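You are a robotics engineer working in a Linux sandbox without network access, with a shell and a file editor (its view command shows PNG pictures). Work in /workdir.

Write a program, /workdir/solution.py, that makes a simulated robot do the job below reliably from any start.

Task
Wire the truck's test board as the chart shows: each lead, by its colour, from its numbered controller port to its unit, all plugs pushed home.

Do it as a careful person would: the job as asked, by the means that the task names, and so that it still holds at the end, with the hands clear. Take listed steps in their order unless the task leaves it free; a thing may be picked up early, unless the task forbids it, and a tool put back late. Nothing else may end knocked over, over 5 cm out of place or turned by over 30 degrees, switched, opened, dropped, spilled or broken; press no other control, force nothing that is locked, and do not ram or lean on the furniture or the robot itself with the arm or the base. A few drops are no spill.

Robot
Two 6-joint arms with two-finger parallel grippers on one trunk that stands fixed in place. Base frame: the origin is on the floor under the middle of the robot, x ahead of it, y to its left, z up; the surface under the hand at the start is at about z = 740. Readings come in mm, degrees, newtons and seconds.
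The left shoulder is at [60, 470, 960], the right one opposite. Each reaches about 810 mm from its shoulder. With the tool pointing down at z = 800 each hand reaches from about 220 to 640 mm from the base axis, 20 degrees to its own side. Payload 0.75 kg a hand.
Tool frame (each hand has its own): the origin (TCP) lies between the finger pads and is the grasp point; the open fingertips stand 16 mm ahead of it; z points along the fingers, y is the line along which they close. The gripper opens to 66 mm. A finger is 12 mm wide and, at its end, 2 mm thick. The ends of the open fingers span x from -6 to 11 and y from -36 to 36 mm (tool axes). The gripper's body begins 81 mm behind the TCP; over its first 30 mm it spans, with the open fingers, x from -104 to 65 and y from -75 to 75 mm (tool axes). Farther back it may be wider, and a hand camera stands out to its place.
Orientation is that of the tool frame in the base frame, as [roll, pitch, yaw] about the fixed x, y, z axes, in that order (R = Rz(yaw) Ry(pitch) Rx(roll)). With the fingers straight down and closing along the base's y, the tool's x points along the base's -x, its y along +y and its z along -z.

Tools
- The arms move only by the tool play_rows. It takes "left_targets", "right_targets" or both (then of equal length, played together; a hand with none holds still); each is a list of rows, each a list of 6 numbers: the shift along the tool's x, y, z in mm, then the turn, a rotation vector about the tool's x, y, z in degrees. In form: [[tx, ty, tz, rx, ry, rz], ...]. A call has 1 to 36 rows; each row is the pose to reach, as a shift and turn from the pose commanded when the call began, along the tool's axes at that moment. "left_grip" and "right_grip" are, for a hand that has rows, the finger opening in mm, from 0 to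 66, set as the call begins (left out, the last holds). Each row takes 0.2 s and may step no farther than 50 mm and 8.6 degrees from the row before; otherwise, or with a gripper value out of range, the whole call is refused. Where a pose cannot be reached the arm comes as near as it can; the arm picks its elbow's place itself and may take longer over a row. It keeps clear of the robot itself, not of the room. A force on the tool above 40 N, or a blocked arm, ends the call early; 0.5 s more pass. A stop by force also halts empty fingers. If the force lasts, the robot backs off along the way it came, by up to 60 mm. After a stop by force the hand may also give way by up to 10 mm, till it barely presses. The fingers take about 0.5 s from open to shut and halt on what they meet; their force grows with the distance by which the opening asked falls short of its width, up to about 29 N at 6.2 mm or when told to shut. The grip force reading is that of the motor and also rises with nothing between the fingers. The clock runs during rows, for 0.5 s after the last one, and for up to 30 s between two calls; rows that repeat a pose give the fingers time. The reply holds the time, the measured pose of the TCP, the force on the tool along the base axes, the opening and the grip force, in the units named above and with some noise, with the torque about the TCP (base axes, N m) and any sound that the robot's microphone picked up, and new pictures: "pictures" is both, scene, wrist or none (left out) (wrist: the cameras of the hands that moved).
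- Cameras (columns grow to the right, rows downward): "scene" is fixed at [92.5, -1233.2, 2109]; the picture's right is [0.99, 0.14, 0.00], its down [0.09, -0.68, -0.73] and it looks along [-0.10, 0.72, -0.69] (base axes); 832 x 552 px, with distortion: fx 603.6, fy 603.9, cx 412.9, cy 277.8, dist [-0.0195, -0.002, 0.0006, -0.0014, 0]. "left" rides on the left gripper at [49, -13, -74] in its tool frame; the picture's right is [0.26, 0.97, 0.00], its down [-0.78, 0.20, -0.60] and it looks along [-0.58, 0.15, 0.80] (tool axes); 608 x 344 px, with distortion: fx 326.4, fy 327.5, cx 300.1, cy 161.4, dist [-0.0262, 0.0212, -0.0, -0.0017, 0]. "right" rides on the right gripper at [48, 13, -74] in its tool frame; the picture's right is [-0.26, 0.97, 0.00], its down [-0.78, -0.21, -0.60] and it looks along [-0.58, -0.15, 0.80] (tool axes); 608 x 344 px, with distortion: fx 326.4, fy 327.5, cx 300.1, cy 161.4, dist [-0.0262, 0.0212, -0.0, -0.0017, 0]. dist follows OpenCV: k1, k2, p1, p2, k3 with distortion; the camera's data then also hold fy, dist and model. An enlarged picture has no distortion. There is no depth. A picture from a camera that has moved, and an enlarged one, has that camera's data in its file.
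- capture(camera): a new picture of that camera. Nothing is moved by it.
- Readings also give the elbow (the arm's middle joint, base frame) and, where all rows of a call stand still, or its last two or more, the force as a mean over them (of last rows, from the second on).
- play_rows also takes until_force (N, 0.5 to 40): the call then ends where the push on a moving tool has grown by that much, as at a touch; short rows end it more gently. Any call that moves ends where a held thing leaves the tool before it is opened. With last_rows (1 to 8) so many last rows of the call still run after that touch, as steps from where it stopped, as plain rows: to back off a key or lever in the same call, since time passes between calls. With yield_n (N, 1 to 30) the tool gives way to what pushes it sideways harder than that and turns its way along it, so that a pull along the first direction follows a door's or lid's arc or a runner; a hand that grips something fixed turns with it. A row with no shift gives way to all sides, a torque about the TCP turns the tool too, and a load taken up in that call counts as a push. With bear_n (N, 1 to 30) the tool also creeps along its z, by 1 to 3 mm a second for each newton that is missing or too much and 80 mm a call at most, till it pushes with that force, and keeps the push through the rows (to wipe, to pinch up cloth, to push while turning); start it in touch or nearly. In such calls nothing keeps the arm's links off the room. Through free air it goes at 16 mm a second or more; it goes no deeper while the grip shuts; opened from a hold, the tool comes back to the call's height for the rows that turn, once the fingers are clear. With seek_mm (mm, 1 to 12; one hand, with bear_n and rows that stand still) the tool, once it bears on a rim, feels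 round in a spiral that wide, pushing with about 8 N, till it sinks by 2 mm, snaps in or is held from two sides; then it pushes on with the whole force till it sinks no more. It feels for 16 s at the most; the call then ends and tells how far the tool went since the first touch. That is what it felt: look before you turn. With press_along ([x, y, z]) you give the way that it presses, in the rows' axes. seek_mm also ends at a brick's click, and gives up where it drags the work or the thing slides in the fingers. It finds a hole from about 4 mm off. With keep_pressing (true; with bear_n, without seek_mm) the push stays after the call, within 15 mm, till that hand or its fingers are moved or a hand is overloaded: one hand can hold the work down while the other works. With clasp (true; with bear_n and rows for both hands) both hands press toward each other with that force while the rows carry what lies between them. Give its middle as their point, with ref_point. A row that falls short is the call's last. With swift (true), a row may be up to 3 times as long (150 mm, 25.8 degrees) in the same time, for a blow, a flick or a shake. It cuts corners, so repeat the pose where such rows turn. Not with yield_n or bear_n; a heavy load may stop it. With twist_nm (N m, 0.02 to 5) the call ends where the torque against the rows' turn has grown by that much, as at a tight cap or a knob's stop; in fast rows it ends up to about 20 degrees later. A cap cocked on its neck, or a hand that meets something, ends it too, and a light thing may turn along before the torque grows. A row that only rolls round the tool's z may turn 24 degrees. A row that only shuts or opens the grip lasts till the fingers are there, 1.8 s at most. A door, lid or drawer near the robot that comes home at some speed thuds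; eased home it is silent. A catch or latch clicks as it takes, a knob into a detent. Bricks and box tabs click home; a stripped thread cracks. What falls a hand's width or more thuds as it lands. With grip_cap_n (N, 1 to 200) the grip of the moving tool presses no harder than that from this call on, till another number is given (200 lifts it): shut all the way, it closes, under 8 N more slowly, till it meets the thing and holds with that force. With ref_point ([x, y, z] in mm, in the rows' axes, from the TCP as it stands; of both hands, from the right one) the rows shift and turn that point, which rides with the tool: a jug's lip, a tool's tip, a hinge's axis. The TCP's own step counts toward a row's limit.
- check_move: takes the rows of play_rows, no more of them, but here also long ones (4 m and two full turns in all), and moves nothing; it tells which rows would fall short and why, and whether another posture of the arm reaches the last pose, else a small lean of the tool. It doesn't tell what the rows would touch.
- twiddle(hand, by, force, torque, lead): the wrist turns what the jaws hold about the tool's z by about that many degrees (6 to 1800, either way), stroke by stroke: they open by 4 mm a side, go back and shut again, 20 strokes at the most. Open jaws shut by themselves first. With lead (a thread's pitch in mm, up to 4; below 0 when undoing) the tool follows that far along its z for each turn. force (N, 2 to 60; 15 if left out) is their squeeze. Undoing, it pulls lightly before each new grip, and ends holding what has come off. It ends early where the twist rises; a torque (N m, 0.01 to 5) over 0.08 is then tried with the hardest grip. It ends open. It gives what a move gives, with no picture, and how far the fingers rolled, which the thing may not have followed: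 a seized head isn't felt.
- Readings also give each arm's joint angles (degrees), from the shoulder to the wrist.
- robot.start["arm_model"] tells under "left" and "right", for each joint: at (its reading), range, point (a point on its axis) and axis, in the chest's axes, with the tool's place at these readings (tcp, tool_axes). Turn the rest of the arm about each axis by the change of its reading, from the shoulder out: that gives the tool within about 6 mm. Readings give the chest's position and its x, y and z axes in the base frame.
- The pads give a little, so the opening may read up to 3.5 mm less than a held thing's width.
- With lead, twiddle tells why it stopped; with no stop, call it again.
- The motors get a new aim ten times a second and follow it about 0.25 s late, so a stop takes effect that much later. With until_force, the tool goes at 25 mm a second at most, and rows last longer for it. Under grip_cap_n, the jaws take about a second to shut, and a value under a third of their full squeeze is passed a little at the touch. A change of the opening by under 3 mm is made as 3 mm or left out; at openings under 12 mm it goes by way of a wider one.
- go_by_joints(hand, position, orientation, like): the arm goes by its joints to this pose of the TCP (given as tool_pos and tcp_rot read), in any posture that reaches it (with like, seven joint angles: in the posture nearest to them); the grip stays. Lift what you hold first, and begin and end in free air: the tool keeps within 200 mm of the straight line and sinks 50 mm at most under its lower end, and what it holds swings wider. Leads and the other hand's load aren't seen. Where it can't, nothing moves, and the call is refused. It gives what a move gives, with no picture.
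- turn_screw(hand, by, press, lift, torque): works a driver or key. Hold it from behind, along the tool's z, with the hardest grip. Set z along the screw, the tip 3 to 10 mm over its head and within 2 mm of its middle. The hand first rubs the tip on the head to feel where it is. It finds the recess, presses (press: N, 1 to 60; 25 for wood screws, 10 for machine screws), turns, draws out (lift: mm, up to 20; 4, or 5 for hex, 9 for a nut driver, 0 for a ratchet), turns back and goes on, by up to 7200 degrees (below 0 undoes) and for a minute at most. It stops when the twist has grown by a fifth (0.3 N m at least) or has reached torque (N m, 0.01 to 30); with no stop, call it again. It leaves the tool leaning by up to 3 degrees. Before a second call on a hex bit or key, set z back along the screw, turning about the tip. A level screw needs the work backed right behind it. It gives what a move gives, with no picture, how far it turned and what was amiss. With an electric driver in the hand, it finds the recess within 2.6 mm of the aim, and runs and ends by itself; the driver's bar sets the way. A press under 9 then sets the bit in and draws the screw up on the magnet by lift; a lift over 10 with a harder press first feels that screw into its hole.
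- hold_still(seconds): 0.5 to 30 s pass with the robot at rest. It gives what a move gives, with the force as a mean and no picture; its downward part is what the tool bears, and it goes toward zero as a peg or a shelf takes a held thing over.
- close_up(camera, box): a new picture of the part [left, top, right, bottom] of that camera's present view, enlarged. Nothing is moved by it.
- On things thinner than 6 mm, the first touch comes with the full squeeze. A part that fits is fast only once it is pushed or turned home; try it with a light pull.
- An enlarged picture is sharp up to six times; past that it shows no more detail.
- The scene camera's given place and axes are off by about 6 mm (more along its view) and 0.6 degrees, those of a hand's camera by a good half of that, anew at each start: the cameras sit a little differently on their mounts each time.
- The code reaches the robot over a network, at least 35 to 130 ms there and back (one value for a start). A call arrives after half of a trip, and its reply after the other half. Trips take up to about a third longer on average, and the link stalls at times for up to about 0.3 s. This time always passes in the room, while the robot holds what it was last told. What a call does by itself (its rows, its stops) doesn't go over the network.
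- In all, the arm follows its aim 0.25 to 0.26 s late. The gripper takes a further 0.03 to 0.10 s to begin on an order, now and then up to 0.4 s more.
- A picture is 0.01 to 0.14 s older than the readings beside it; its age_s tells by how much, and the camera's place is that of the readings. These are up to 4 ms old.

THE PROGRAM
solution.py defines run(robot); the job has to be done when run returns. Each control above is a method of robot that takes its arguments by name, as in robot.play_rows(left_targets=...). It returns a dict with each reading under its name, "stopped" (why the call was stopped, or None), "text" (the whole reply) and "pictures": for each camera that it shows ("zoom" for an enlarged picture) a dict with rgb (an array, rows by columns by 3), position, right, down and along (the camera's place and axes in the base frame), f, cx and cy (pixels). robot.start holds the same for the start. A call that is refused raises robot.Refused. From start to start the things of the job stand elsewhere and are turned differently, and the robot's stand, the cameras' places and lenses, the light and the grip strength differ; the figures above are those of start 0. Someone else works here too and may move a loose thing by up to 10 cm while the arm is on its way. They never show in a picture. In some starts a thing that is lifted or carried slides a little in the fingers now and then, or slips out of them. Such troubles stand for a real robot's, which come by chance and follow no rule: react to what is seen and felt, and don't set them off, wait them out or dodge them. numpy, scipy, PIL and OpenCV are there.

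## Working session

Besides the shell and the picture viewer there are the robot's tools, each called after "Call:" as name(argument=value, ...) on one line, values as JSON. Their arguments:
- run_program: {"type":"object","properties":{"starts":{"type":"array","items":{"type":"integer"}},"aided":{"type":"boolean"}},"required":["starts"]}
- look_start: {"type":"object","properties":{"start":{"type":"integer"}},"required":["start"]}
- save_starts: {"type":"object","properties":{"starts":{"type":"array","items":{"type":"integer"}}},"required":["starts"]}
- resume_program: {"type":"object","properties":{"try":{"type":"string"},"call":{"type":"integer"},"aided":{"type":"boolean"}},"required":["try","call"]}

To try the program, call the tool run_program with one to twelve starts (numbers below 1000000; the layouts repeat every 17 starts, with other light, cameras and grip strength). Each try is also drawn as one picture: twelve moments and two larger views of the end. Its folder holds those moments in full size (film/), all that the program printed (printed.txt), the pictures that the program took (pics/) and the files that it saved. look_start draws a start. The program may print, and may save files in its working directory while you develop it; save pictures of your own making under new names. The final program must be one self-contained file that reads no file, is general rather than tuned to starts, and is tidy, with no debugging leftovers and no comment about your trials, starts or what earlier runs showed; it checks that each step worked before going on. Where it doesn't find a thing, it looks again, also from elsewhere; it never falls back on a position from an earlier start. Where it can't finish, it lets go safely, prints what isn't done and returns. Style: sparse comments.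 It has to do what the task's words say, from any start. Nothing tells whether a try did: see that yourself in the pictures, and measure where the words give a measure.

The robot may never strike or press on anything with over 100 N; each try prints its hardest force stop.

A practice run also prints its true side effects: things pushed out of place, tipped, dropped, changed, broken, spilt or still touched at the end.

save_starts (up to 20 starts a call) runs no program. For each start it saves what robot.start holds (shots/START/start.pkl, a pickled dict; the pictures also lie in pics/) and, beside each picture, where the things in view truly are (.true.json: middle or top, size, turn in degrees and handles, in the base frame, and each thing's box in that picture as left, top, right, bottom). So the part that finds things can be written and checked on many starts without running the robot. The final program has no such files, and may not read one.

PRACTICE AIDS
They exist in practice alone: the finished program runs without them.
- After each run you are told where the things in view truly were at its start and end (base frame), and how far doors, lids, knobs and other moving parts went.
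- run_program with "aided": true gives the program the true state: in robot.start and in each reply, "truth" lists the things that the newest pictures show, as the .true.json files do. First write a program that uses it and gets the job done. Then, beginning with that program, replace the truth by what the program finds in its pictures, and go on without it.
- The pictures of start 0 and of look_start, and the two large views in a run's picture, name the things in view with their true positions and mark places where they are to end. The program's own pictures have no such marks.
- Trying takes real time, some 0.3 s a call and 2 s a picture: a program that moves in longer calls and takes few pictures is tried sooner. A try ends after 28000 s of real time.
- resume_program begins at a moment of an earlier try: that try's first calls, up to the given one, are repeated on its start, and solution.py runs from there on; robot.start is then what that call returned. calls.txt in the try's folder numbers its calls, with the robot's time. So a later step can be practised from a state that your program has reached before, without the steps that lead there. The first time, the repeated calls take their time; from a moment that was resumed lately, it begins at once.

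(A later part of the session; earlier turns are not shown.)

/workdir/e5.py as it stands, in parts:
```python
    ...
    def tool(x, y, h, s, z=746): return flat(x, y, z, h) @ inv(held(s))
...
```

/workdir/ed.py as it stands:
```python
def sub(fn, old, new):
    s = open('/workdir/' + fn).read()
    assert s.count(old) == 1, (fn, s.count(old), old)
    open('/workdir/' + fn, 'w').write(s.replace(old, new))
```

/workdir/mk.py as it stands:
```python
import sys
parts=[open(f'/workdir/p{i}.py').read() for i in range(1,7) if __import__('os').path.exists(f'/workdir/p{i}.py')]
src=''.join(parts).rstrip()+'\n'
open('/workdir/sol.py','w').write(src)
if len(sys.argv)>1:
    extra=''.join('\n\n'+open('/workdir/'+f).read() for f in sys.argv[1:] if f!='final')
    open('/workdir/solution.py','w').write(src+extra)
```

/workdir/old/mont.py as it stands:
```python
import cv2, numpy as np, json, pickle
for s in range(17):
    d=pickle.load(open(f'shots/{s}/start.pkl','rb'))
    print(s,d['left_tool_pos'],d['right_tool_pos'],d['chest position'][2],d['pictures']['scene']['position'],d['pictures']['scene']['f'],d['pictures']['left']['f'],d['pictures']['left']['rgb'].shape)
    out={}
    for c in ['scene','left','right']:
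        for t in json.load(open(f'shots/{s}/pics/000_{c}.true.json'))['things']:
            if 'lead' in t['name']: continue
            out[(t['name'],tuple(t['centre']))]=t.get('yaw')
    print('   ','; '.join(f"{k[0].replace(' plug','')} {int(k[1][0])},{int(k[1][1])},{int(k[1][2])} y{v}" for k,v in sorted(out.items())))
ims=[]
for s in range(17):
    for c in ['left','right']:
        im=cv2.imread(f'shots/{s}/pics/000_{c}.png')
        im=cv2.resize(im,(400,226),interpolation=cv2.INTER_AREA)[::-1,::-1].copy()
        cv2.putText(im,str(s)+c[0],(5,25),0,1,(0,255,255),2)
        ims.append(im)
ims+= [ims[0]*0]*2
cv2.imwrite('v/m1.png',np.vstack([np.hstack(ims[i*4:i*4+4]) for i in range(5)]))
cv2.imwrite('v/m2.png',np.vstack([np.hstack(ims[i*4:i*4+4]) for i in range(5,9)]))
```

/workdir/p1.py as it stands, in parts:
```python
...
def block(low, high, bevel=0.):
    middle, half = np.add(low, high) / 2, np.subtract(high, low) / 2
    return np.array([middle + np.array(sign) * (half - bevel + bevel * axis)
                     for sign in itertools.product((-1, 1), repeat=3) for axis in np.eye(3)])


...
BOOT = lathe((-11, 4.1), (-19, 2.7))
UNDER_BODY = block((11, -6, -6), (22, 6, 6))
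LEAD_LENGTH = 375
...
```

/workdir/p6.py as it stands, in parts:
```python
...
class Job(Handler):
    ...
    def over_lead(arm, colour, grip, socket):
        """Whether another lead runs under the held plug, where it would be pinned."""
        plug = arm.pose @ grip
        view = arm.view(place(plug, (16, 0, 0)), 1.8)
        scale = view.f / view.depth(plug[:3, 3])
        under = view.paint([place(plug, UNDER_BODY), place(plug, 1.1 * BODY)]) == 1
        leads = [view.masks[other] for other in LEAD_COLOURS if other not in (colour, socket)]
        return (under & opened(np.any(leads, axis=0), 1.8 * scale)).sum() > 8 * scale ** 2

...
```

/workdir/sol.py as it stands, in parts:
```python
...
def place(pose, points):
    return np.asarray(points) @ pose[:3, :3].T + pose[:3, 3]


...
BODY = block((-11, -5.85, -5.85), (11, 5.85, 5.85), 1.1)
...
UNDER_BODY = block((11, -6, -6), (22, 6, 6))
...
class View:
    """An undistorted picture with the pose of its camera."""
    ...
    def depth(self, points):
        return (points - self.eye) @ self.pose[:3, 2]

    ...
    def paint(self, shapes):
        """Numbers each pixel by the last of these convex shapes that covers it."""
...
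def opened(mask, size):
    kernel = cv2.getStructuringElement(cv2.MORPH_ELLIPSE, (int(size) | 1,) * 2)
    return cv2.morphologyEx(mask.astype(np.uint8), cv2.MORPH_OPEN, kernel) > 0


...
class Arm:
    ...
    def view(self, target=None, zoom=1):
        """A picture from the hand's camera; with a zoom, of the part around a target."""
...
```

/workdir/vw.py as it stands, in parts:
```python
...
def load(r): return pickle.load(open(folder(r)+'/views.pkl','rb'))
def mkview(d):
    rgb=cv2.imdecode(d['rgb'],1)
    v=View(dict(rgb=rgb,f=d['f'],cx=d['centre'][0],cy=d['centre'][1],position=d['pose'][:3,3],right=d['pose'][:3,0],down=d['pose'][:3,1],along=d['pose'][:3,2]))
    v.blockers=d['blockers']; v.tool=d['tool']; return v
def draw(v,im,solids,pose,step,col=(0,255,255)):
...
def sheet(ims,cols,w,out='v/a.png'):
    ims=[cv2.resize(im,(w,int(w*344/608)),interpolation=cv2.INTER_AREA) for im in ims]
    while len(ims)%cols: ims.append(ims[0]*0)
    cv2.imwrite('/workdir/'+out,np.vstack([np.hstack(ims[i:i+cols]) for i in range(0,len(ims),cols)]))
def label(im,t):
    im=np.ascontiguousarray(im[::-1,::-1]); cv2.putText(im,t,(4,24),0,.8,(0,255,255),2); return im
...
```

Call:
resume_program(try="043_start100", call=437)

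```text
start 100: the program ran to its end; ended at 820 s after 26 calls; force stops 0; side effects: none; picture: runs/047_start100/film.png
truly, at the start (base frame, mm): orange lead middle [334.0, 215.0, 743.0]; orange plug middle [349.0, 387.0, 746.0], turned -86.0 degrees; orange plug middle [316.0, 43.0, 746.0], turned -114.0 degrees; yellow lead middle [280.0, 140.0, 743.0]; yellow plug middle [271.0, 313.0, 746.0], turned -77.0 degrees; yellow plug middle [288.0, -32.0, 746.0], turned -106.0 degrees; red lead middle [382.0, 196.0, 743.0]; red plug middle [385.0, 369.0, 746.0], turned -67.0 degrees; red plug middle [377.0, 24.0, 746.0], turned -119.0 degrees; blue lead middle [360.0, 93.0, 743.0]; blue plug middle [350.0, 266.0, 746.0], turned -71.0 degrees; blue plug middle [367.0, -79.0, 746.0], turned -104.0 degrees; printed battery cover middle [380.0, 460.0, 749.0], turned -85.0 degrees; test board middle [494.0, 126.0, 768.0], turned -87.0 degrees; spares box right side middle [414.0, 537.0, 741.0], turned to -0.0 degrees (shut 90.0, open 0.0); spares box right back ear middle [502.0, 537.0, 741.0], turned to 0.0 degrees (shut 90.0, open 0.0)
truly, at the end (base frame, mm): orange lead middle [467.0, 210.0, 814.0]; orange plug middle [477.0, 107.0, 787.0], turned -12.0 degrees; orange plug middle [456.0, 339.0, 784.0], turned -145.0 degrees; yellow lead middle [491.0, 243.0, 865.0]; yellow plug middle [460.0, 255.0, 784.0], turned 2.0 degrees; yellow plug middle [474.0, 179.0, 787.0], turned 168.0 degrees; red lead middle [500.0, -3.0, 830.0]; red plug middle [473.0, -6.0, 785.0], turned -12.0 degrees; red plug middle [479.0, 71.0, 787.0], turned -102.0 degrees; blue lead middle [449.0, 32.0, 794.0]; blue plug middle [475.0, 143.0, 787.0],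 turned -10.0 degrees; blue plug middle [355.0, -91.0, 746.0], turned 163.0 degrees; test board middle [494.0, 126.0, 768.0], turned -87.0 degrees; printed battery cover middle [380.0, 460.0, 749.0], turned -85.0 degrees; wiring chart middle [750.0, 119.0, 873.0], turned -74.0 degrees; spares box right side middle [414.0, 537.0, 741.0], turned to -0.0 degrees (shut 90.0, open 0.0)
truly, parts that move: spares box right side turns from 90 (shut) to 0 (open) degrees: -0 at the start, -0 to -0 on the way, -0 at the end; spares box right back ear turns from 90 (shut) to 0 (open) degrees: 0 at the start, 0 to 0 on the way, 0 at the end
-12 False False True 0.12372982111651254
7 seated 135s cpu 1s
```

```bash
cd /workdir && cat runs/047_start100/log.txt | cut -c1-170; ls runs/047_start100/pics | tail -12; cat mont.py
```

```text
[438 v0] in_hand [ 5.31  0.45 14.37] slant 27.1 gap 10.8 1.00/92 0.29/22 0.99/90
[439 v1] over_lead False
[442 v2] sight_plug d [-1.6  1.3 -0.7] 0.3 tip [ 3.1  1.7 -0.2] 0.59/76 0.88/52 
[443 v2] move True l [474. 136. 853.] err [-2.6  2.  -7.9]
[444 v2] move True l [448. 135. 853.] err [ 0.6  2.5 -2.4]
[445 v2] move True l [448. 135. 813.] err [-1.9  0.6 -6.4]
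[446 v2] move True l [474. 136. 812.] err [-1.6  0.9 -5.3]
[447 v2] move True l [474. 136. 811.] err [-0.   0.6 -1.4]
[448 v2] move True l [474. 136. 810.] err [-0.   0.   0.7]
[448 v2] sweep [-0.   0.   3.2]
[449 v3] over_lead False
[450 v4] sight_plug d [-1.4  1.6 -0.3] -1.7 tip [2.2 1.5 2. ] 0.56/72 0.83/49 
[451 v4] move True l [474. 136. 806.] err [-0.6 -0.  -1. ]
[452 v4] press 3.5 err [ 0.11  0.46 -0.72] F [2.27, -2.91, 6.23] 10.8
[453 v4] press 7 err [ 0.1   0.16 -0.7 ] F [2.34, -2.7, 10.5] 10.8
[453 v4] enters True [-0.4  0.6 -5.7]
[454 v4] press 10 err [-0.08  0.22  0.58] F [3.76, -2.84, 13.93] 10.8
  call 455 heard: snap
[455 v4] press 14 err [-1.   -0.19 -3.44] F [2.22, -2.84, 16.23] 10.8
[456 v4] press 21 err [-0.82  0.13  1.04] F [-0.36, -0.63, 28.27] 10.8
[457 v4] press 1 err [-0.41 -0.42 -0.41] F [-1.75, 0.31, 9.49] 10.8
[457 v4] push True 21
[458 v4] grip 22 21.8 0.0
[459 v4] move True l [460. 138. 800.] err [ 0.   2.  -2.6]
[460 v4] move True l [413. 147. 822.] err [ 1.1  0.7 -1.6]
[461 v4] move True l [373. 154. 852.] err [-0.5  2.1  1.9]
[462 v5] seat_gap 0.1 0.66/186 0.92/98 0.92/99 0.93/101 0.52/55 
489_zoom.json
489_zoom.png
492_zoom.json
492_zoom.png
499_zoom.json
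499_zoom.png
500_zoom.json
500_zoom.png
513_zoom.json
513_zoom.png
514_left.json
514_left.png
import sys,glob,cv2,numpy as np,os
run,cols,w,lo,hi=sys.argv[1],*map(int,sys.argv[2:6])
fs=[f for f in sorted(glob.glob(f'runs/{run}/pics/*.png')) if lo<=int(os.path.basename(f).split('_')[0])<=hi]
ims=[]
for f in fs:
    im=cv2.imread(f); h=int(w*344/608); im=cv2.resize(im,(w,h),interpolation=cv2.INTER_AREA)
    cv2.putText(im,os.path.basename(f)[:-4],(3,15),0,.55,(0,255,255),2); ims.append(im)
while len(ims)%cols: ims.append(np.zeros_like(ims[0]))
cv2.imwrite(sys.argv[6] if len(sys.argv)>6 else 'v/a.png',np.vstack([np.hstack(ims[i:i+cols]) for i in range(0,len(ims),cols)]))
print(len(fs))
```

```bash
cd /workdir && python - <<'EOF'
import pickle, cv2, numpy as np
V=pickle.load(open('runs/047_start100/views.pkl','rb'))
ims=[np.ascontiguousarray(cv2.imdecode(d['rgb'],1)[::-1,::-1,::-1]) for d in V[:6]]
for k,im in enumerate(ims): cv2.putText(im,f"{k} {V[k]['arm']}",(4,24),0,.8,(0,255,255),2)
cv2.imwrite('v/a.png',np.vstack([np.hstack(ims[i:i+2]) for i in (0,2,4)]))
EOF
```

```text
(no output)
```

View /workdir/v/a.png

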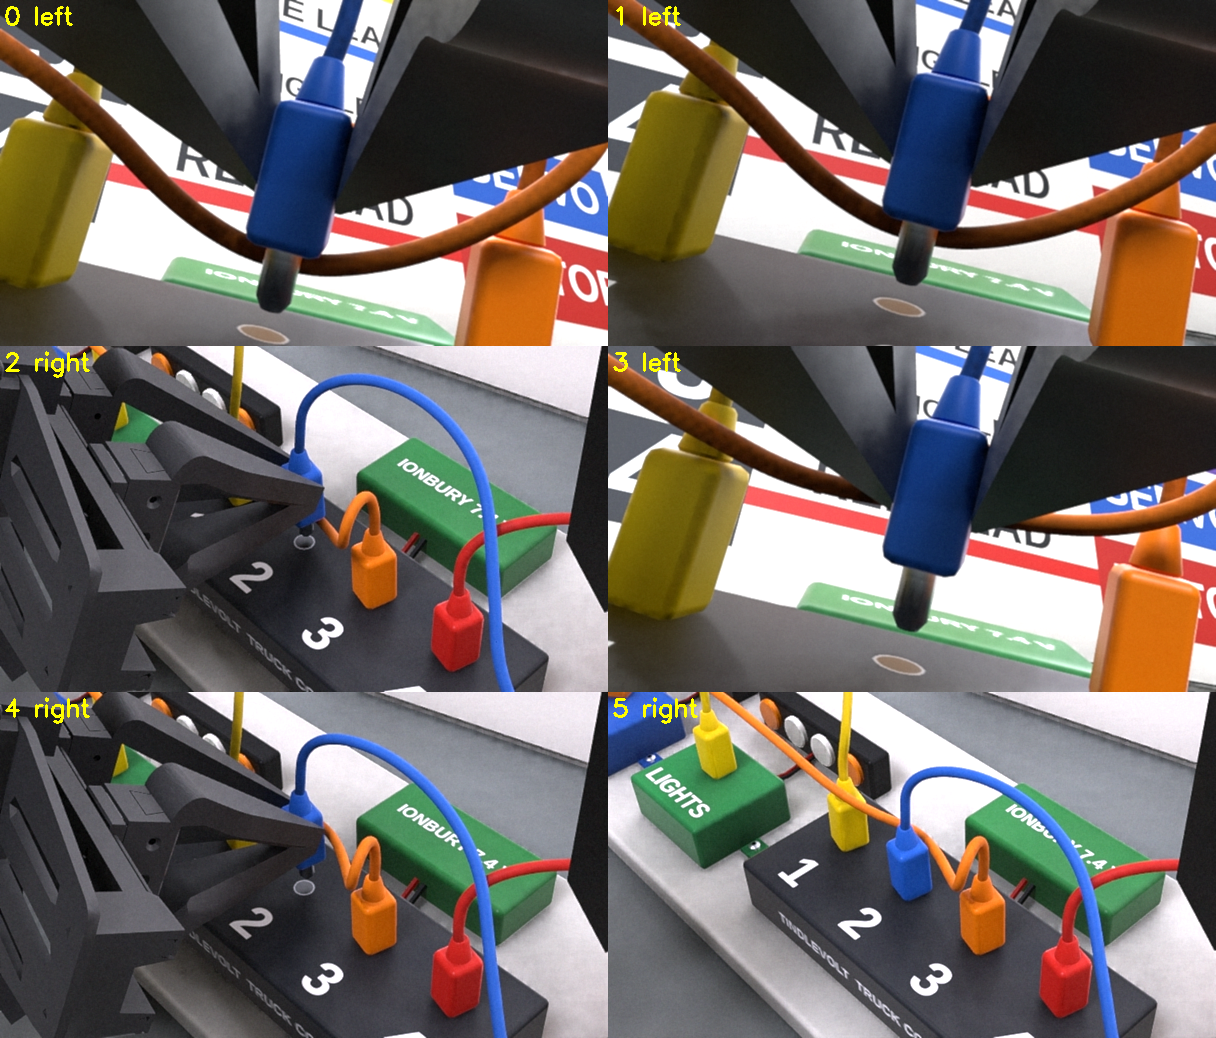

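```bash
cd /workdir && python - <<'EOF'
import re
s=open('vw.py').read()
old=s[s.index("    v=View(dict("):s.index("    v.blockers=")]
s=s.replace(old,"    v=View(dict(rgb=rgb,f=d['f'],cx=d['centre'][0],cy=d['centre'][1]),d['pose'],np.ones(3))\n")
open('vw.py','w').write(s)
EOF
cat > t16.py <<'EOF'
from vw import *
V=load('047_start100')
grip=inv(V[0]['tool'])@max(V[0]['draw'],key=lambda x:x[4])[1]
ims=[]
for k in (1,3):
    v=mkview(V[k]); plug=v.tool@grip
    scale=v.f/v.depth(plug[:3,3])
    under=v.paint([place(plug,UNDER_BODY),place(plug,1.1*BODY)])==1
    im=np.ascontiguousarray(v.rgb[...,::-1])
    m=np.zeros_like(im)
    for c,col in (('red',(0,0,255)),('orange',(0,140,255)),('yellow',(0,255,255))):
        m[v.masks[c]]=col
        print(k,c,(under&v.masks[c]).sum()/scale**2,(under&opened(v.masks[c],1.8*scale)).sum()/scale**2, scale)
    cs,_=cv2.findContours(under.astype(np.uint8),cv2.RETR_LIST,cv2.CHAIN_APPROX_NONE)
    cv2.drawContours(im,cs,-1,(0,255,0),1); cv2.drawContours(m,cs,-1,(0,255,0),1)
    ims+=[label(im,str(k)),label(m,'')]
sheet(ims,2,608)
EOF
python t16.py
```

```text
1 red 0.0 0.0 6.337089427883224
1 orange 6.499213975837595 5.154549015319472 6.337089427883224
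1 yellow 0.0 0.0 6.337089427883224
3 red 0.0 0.0 6.337089427883219
3 orange 0.0 0.0 6.337089427883219
3 yellow 0.0 0.0 6.337089427883219
```

View /workdir/v/a.png

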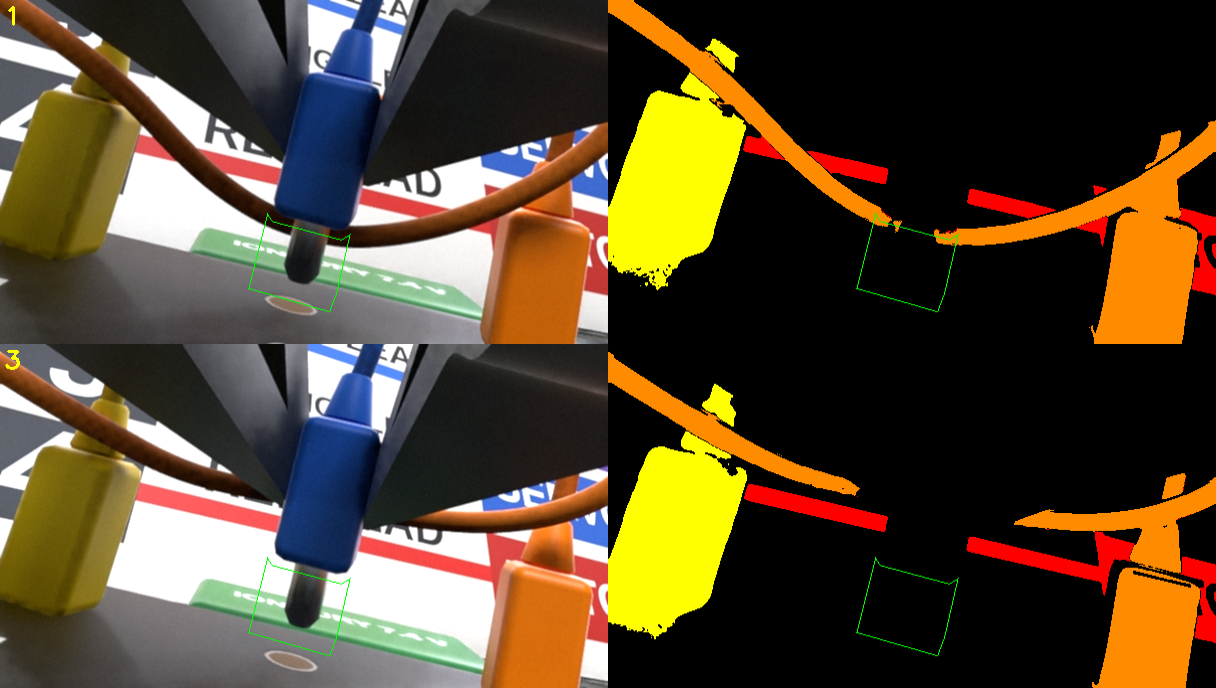

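```bash
cd /workdir && grep -n -A22 STOPPED runs/042_start106/log.txt | cut -c1-130; echo; grep " move " runs/042_start96/log.txt | head -24 | cut -c1-100; grep -n -i "go_by\|anchor" p5.py p6.py; grep -h "go_by" runs/047_start100/calls.txt
```

```text
254:STOPPED 236 stopped in row 1 (left hand): the force on the tool passed its limit at 40 N (the readings are from after the stop
255-[237 v71] grip 0 12.0 0.7
256-[238 v71] move True l [315. 304. 772.] err [-0.5  0.2 -0.9]
257-[239 v72] in_hand [ 4.49 -0.09 14.1 ] slant 22.9 gap 12.0 1.00/93 1.00/91 0.30/28
258-[239 v72] take True
259-[240 v72] move True l [314. 304. 836.] err [-2.6  1.9 -1.9]
260-[241 v72] carry True [  63.   30.  128. -105.   59.  157.] 12.0
261-[242 v73] in_hand [ 6.67  0.39 13.9 ] slant 20.6 gap 12.0 0.93/99 0.18/20 0.95/93
262-[243 v73] move True l [452. 201. 821.] err [-0.1 -1.8 -0.7]
263-[244 v73] watch True [ 52.  24.  80.  10.  58. -30.]
264-[245 v74] sight_plug d [-1.6  3.   0.3] -2.0 tip [-1.4  0.6 13.9] 0.70/83 0.83/44 
265-[246 v74] move True l [445. 198. 811.] err [-0.6 -0.9  0.1]
266-[247 v74] press 4 err [-3.34  2.37 -5.93] F [0.22, -0.39, 2.07] 12.0
267-[248 v74] press 4 err [-5.43  6.02 -8.89] F [-1.57, 2.14, 2.72] 12.0
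268-[249 v74] press 4 err [-3.96  5.27 -2.37] F [-6.58, 4.95, 12.69] 12.0
269-[250 v74] press 4 err [-1.92  4.08  1.91] F [-8.54, 6.1, 17.57] 12.0
270-[250 v74] touch_down 18.2
271-[251 v75] sight_plug none 0.81/96 0.03/2
272-[253 v75] move True l [443. 202. 802.] err [-0.7  1.  -1.7]
273-[255 v76] in_hand none gap 12.0 0.10/11 0.12/13 0.17/18
274-[255 v76] plug_in False
275-[258 v76] move True l [443. 203. 836.] err [-0.6 -0.1 -0.9]
276-[259 v76] carry True [59. 48. 65. 24. 66. 89.] 12.0

[79 v35] move True r [ 301. -219.  813.] err [0.2 0.7 0.4]
[81 v36] move True r [ 301. -218.  780.] err [0.2 1.2 0.3]
[83 v37] move True r [ 301. -219.  763.] err [0.5 0.9 0.4]
[84 v37] move True r [ 301. -219.  751.] err [0.7 1.3 2.1]
[86 v37] move True r [ 299. -217.  768.] err [ 0.4 -1.3 -1.6]
[88 v38] move True r [ 300. -218.  833.] err [ 0.9  0.6 -0.5]
[91 v39] move True r [529.  41. 822.] err [ 0.4 -2.1 -1. ]
[94 v40] move True r [519.  42. 813.] err [ 0.5 -1.6 -1.8]
[99 v41] move True r [520.  42. 819.] err [-0.1  0.7  1.7]
[100 v41] move True r [531.  39. 816.] err [-0.  -0.9 -3.4]
[101 v41] move True r [531.  39. 810.] err [2.4 0.2 2.3]
[102 v41] move True r [531.  39. 806.] err [-0.1 -0.8 -1.7]
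[103 v41] move True r [531.  39. 806.] err [ 0.   0.4 -0.4]
[104 v41] move True r [531.  39. 803.] err [-0.2  1.1  0.9]
[112 v41] move True r [518.  35. 797.] err [ 1.2 -0.3  2.5]
[113 v41] move True r [472.  19. 819.] err [-0.6  1.7 -0.1]
[114 v41] move True r [435.   6. 849.] err [0.4 0.3 1. ]
[118 v42] move True r [434.   6. 928.] err [-1.  -1.8 -4.2]
[124 v43] move True l [300. 132. 813.] err [ 0.4 -0.7 -3.8]
[126 v44] move True l [302. 133. 781.] err [ 2.3 -1.7 -0.7]
[128 v45] move True l [302. 133. 765.] err [-0.5 -0.5 -0. ]
[129 v45] move True l [302. 133. 753.] err [ 1.  -0.4  0.2]
[131 v45] move True l [304. 132. 768.] err [-1.2  0.2 -0.9]
[133 v46] move True l [303. 133. 833.] err [ 1.3 -0.7 -1.7]
p5.py:82:            arm.anchor()
p6.py:87:        anchor = self.on_board(*SOCKETS[socket])
p6.py:88:        away = (plug.pose[:3, 3] - anchor)[:2]
p6.py:89:        spot = anchor[:2] + away * min(norm(away) + 40, SLACK_REACH) / norm(away)
p6.py:124:        anchors = fixed + [mate.pose[:3, 3] for mate in self.mates(plug)]
p6.py:126:        anchor = (anchors + [behind])[0]
p6.py:130:            spot = flat(*anchor[:2], self.level + 6, azimuth) @ flat(reach - slack, 0, 0, skew)
2 5.4 s go_by_joints
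28 48.1 s go_by_joints
56 96.3 s go_by_joints
68 122.0 s go_by_joints
75 134.6 s go_by_joints
115 207.1 s go_by_joints
160 296.2 s go_by_joints
171 321.3 s go_by_joints
178 333.5 s go_by_joints
217 401.3 s go_by_joints
263 482.8 s go_by_joints
274 507.1 s go_by_joints
281 518.8 s go_by_joints
322 589.2 s go_by_joints
405 716.9 s go_by_joints
440 785.0 s go_by_joints
441 785.8 s go_by_joints
```

```bash
cd /workdir && cat p5.py
```

```text
# ---------------------------------------------------------------- the bench: what stands where

Sighting = namedtuple('Sighting', 'arm read camera whiten')
STAND = ((-200, -600, 0), (178, 600, 860))
# For the left hand: y of the target on the board, the hand's azimuth and tilt, and the distance.
BOARD_LOOKS = ((40, -70, 10, 330), (110, -90, -25, 330), (60, -10, 30, 280), (150, 0, 0, 280),
               (110, 90, -25, 330))


def whitening(covariance, floor):
    return np.linalg.cholesky(inv(covariance + np.diag(np.square(floor)))).T


def stand_room(spheres):
    """Distance of some spheres from the robot's stand."""
    return (box_distance(spheres[:, :3], [STAND]) - spheres[:, 3]).min()


def apart(plug, other):
    return norm((plug.pose - other.pose)[:3, 3])


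def coincide(plug, other):
    return plug.colour == other.colour and apart(plug, other) < 15


class Bench:
    """Keeps the places of the board and the plugs, and moves the hands about to look at them."""

    def __init__(self, robot):
        self.link = Link(robot)
        self.arms = [Arm(self.link, 'left'), Arm(self.link, 'right')]
        self.board, self.level = None, 740.
        self.seated = {}  # socket: Plug, its pose in the board frame
        self.loose, self.missed, self.cables, self.crossings = [], [], {}, []

    def other(self, arm):
        return self.arms[arm is self.arms[0]]

    def boxes(self):
        """What stands on and behind the board, in its frame."""
        plugs = [bounds(place(plug.pose, np.vstack([BODY, BOOT]))) for plug in self.seated.values()]
        return SUPPORTS + plugs + [BACK_ROW, CHART_ROOM]

    def arm_room(self, arm, spheres):
        """Distance of an arm's spheres from the other arm and from the trunk."""
        other = self.other(arm)
        theirs = other.spheres(other.q, other.gap)
        gaps = norm(spheres[:, None, :3] - theirs[:, :3], axis=2) - spheres[:, 3:] - theirs[:, 3]
        return min(gaps.min(), (norm(spheres[:, :2], axis=1) - spheres[:, 3]).min() - 110)

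    def board_room(self, spheres):
        local = place(inv(self.board), spheres[:, :3])
        return (box_distance(local, self.boxes()) - spheres[:, 3]).min()

    def air_room(self, arm, q):
        """How far an arm keeps from the space that the leads, the chart and the other arm need."""
        spheres = arm.spheres(q, arm.gap)
        room = min((spheres[:, 2] - spheres[:, 3]).min() - self.level - 130,
                   self.arm_room(arm, spheres) - 35)
        if self.board is not None:
            arches = ((-120, -260, 0), (60, 260, 170 if self.seated else 90))
            local = place(inv(self.board), spheres[:, :3])
            room = min(room, (box_distance(local, [arches, CHART_ROOM]) - spheres[:, 3]).min())
        return room

    def travel(self, arm, q, grip=None):
        """Takes an empty hand through free air. True if it arrived."""
        least = min(0, self.air_room(arm, arm.q), self.air_room(arm, q)) - 5
        for rise in (None, 0, 60, 120):
            path = np.linspace(arm.q, q, 17) if rise is None else arm.swing(arm.q, q, rise)
            if all(self.air_room(arm, at) > least and arm.strain(at) < np.inf for at in path[1:]):
                return arm.follow(path, grip, pace=28)
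        return False

    def park(self, arm):
        q = arm.inverse(frame((320, 450 * arm.side, self.level + 290), pointing(0, 10)))
        if np.abs(q - arm.q).max() > 5:
            if not self.travel(arm, q, 66):
                arm.move(shifted(arm.pose, (-30, 60 * arm.side, 40)))
                self.travel(arm, q, 66)
            arm.anchor()

    def face(self, arm, target, azimuth, tilt, distance, cost=lambda q: 0):
        """Turns the camera to a target, from as near the wished direction as the arm can."""
        options = []
        for a, t, d in itertools.product((0, -1, 1, -2, 2), (0, -1, 1, 2, 3), (0, -1, 1, 2, 3)):
            q = arm.aimed(target, azimuth + 15 * a, tilt + 10 * t, distance + 50 * d)
            if arm.strain(q) < np.inf:
                options.append(((abs(a) + abs(t) + abs(d)) / 2 + arm.strain(q) + cost(q), q))
        options.sort(key=lambda option: option[0])
        clear = (q for _, q in options if self.air_room(arm, q) > 0)
        return any(self.travel(arm, q, 66) for q in itertools.islice(clear, 8))

    def on_board(self, *point):
        return place(self.board, point)

    def free_sockets(self):
        return [socket for socket in SOCKETS if socket not in self.seated]

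    def calibrate(self):
        """Finds the board, and from its pictures the joints' offsets and the cameras' mounts."""
        self.board, sightings, fingers = None, [], {}
        pairs = {arm: [] for arm in self.arms}

        def sight(arm):
            view, read = arm.view(), arm.q - arm.offsets
            arm.grip(34)
            pairs[arm].append((view, arm.view()))
            fit = fit_fingers(pairs[arm], arm.given_mount)
            if fit.count > 90:
                fingers[arm] = fit
            known = any(sighting.arm is arm for sighting in sightings)
            fit = find_board(view, self.level, self.board if known else None, self.free_sockets())
            if fit:
                sightings.append(Sighting(arm, read, inv(fit.pose) @ view.pose,
                                          whitening(4 * fit.covariance, [.6] * 3 + [.12] * 3)))
                self.adjust(sightings, fingers)
            return fit

        for arm in self.arms:
            self.park(self.other(arm))
            s = arm.side
            for x, y in ((520, 0), (520, 200 * s), (380, 0), (520, -200 * s), (640, 100 * s)):
                if self.face(arm, (x, y, self.level), -60 * s, 10, 470) and sight(arm):
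                    break
            if self.board is None:
                continue
            for y, azimuth, tilt, distance in BOARD_LOOKS:
                if self.face(arm, self.on_board(-30, y * s, 30), azimuth * s, tilt, distance):
                    sight(arm)
        if any(sum(sighting.arm is arm for sighting in sightings) < 3 for arm in self.arms):
            return False
        return len(fingers) == 2 and self.adjust(sightings, fingers) < 3

    def adjust(self, sightings, fingers):
        """Fits both arms and the board to all sightings. Gives the worst sighting's misfit."""
        first = sightings[0]
        seen = first.arm.forward(first.read) @ first.arm.given_mount @ inv(first.camera)
        rough = flat(seen[0, 3], seen[1, 3], 740, heading(seen[:, 0]))

        def residuals(x):
            board, own = rough @ flat(*x[24:]), dict(zip(self.arms, x[:24].reshape(2, 12)))
            misses = [whiten @ difference(board @ camera, arm.forward(read + own[arm][:6])
                                          @ arm.given_mount @ nudge(own[arm][6:]))
                      for arm, read, camera, whiten in sightings]
            misses += [whitening(4 * fit.covariance, [.1] * 3 + [.02] * 3) @ (own[arm][6:] - fit.x)
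                       for arm, fit in fingers.items()]
            return np.concatenate(misses)

        sigma = [1.5, 1.5, 1.5, 3, 3, 4, 3, 3, 6, .4, .4, .4] * 2 + [100, 100, 2, 20]
        x, _ = estimate(residuals, sigma, rounds=3, outlier=1e4)
        x, _ = estimate(residuals, sigma, x, rounds=3, outlier=3)
        for arm, own in zip(self.arms, x[:24].reshape(2, 12)):
            arm.offsets, arm.mount = own[:6], arm.given_mount @ nudge(own[6:])
        self.board = rough @ flat(*x[24:])
        self.level = self.board[2, 3]
        return np.sqrt(np.mean(residuals(x).reshape(-1, 6) ** 2, axis=1)).max()

    def read_chart(self):
        """The wiring on which two pictures of the chart agree."""
        readings = []
        for distance, y in itertools.product((520, 440), (-70, 0, -140, -210, 70, -280, 140)):
            for arm in reversed(self.arms):
                self.park(self.other(arm))
                if self.face(arm, self.on_board(230, y, 150), -15 * arm.side, 35, distance):
                    wiring = read_chart(arm.view(), self.board)
                    if wiring and wiring in readings:
                        return wiring
                    readings.append(wiring)
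        return None

    def track_board(self, view):
        """Finds the board in a picture and takes over its place if it has moved."""
        fit = find_board(view, self.level, self.board, self.free_sockets())
        if fit and fit.count > 90:
            near = place(inv(self.board), view.on_level(view.centre, self.level + 30))
            near = np.clip(near, (-50, -220, 30), (0, 220, 30))
            if norm((place(fit.pose, near) - place(self.board, near))[:2]) > 6:
                self.board = shifted(levelled(fit.pose), (self.level - fit.pose[2, 3]) * UP)
        return fit

    def hidden(self):
        return [place(self.board, block(*box)) for box in self.boxes()]

    def perched(self, plug):
        return plug.pose[2, 3] > self.level + 12

    def cramped(self, plug):
        return self.perched(plug) or cramped(plug.pose[:3, 3], self.board)

    def alike(self, colour):
        """Shapes around the things on the board that have a lead's colour."""
        boxes = [bounds(solid.points, 3) for solid in BOARD if solid.colour == colour]
        boxes += [bounds(place(plug.pose, BODY), 4)
                  for plug in self.seated.values() if plug.colour == colour]
        boxes += [BACK_ROW] * (colour in ('red', 'orange'))
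        return [place(self.board, block(*box)) for box in boxes]

    def plugs_in(self, view, colour):
        return find_plugs(view, colour, self.board, self.alike(colour))

    def other_leads(self, view, colour):
        """Pixels of the leads that have another colour."""
        masks = [view.masks[other] & (view.paint(self.alike(other)) == 0)
                 for other in LEAD_COLOURS if other != colour]
        return ~opened(~opened(np.any(masks, axis=0), 5), 3)

    def table_looks(self):
        """Rounds of looks for the left hand: x and y of the target, azimuth, tilt and distance."""
        back = self.board[0, 3]
        middle = (back + 180) / 2
        return [[(middle, 40, -90, -15, 380), (middle, 230, 90, -25, 400)],
                [(middle + 130, 280, 90, -25, 380), (middle - 60, 140, -90, -25, 300)],
                [(back - 90, 40, 0, -10, 300), (back - 90, 190, 0, -10, 300),
                 (back, 120, -45, -15, 330)],
                [(middle + 60, 120, 0, -10, 300), (middle, 450, 90, -20, 380)]]

    def survey(self, wanted, side=1):
        """Looks for loose plugs, first from one side, till it has so many of each colour."""
        found, self.crossings = [], []
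        self.cables = {colour: np.zeros((0, 3)) for colour in LEAD_COLOURS}
        piled = sum(count > 0 for count in wanted.values()) > 1
        rounds = self.table_looks()
        for looks, arm in itertools.product(rounds, self.arms[::side]):
            self.park(self.other(arm))
            for look in looks:
                (x, y, azimuth, tilt, distance), s = look, arm.side
                if not self.face(arm, (x, y * s, self.level), azimuth * s, tilt, distance):
                    continue
                views = [arm.view()]
                self.track_board(views[0])
                for along in (150, 50, -50) if piled and look == rounds[0][0] else ():
                    views.append(arm.view((x, along * s, self.level), 2.5))
                    self.crossings += find_crossings(views[-1], self.hidden())
                for view, colour in itertools.product(views, filter(self.lacks, LEAD_COLOURS)):
                    found += self.plugs_in(view, colour)
                    points = cable_points(view, colour, self.level, self.hidden())
                    self.cables[colour] = np.vstack([self.cables[colour], points])
                self.loose = self.likeliest(found)
                if all(sum(plug.colour == colour for plug in self.loose) >= count
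                       for colour, count in wanted.items()) and (not piled or s != side):
                    return

    def lacks(self, colour):
        """How many of a lead's plugs are still loose."""
        return 2 - sum(plug.colour == colour for plug in self.seated.values())

    def likeliest(self, found):
        """Of the plugs seen, the best ones that the leads can account for."""
        fixed = [plug._replace(pose=self.board @ plug.pose) for plug in self.seated.values()]
        loose = []
        for plug in sorted(found, key=lambda plug: -plug.score):
            spans = [apart(plug, other) for other in fixed + loose if other.colour == plug.colour]
            if (len(spans) < 2 and all(20 < span < LEAD_LENGTH for span in spans)
                    and sum(coincide(plug, other) for other in self.missed) < 3):
                loose.append(plug._replace(pose=levelled(plug.pose)))
        return loose
```

```bash
cd /workdir && python - <<'EOF'
from ed import sub
sub('p1.py',"UNDER_BODY = block((11, -6, -6), (22, 6, 6))","UNDER_BODY = block((11, -10, -6), (21, 10, 6))")
sub('p6.py',"        under = view.paint([place(plug, UNDER_BODY), place(plug, 1.1 * BODY)]) == 1\n","        under = view.paint([place(plug, UNDER_BODY), place(plug, BODY)]) == 1\n")
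EOF
python mk.py; python t16.py
```

```text
1 red 0.0 0.0 6.337089427883224
1 orange 26.021757106322937 24.552586130942025 6.337089427883224
1 yellow 0.0 0.0 6.337089427883224
3 red 0.0 0.0 6.337089427883219
3 orange 0.0 0.0 6.337089427883219
3 yellow 0.0 0.0 6.337089427883219
```

```bash
cd /workdir && python mk.py dev.py dev2.py && mkdir -p old/v48 && cp p?.py old/v48/
```

```text
(no output)
```

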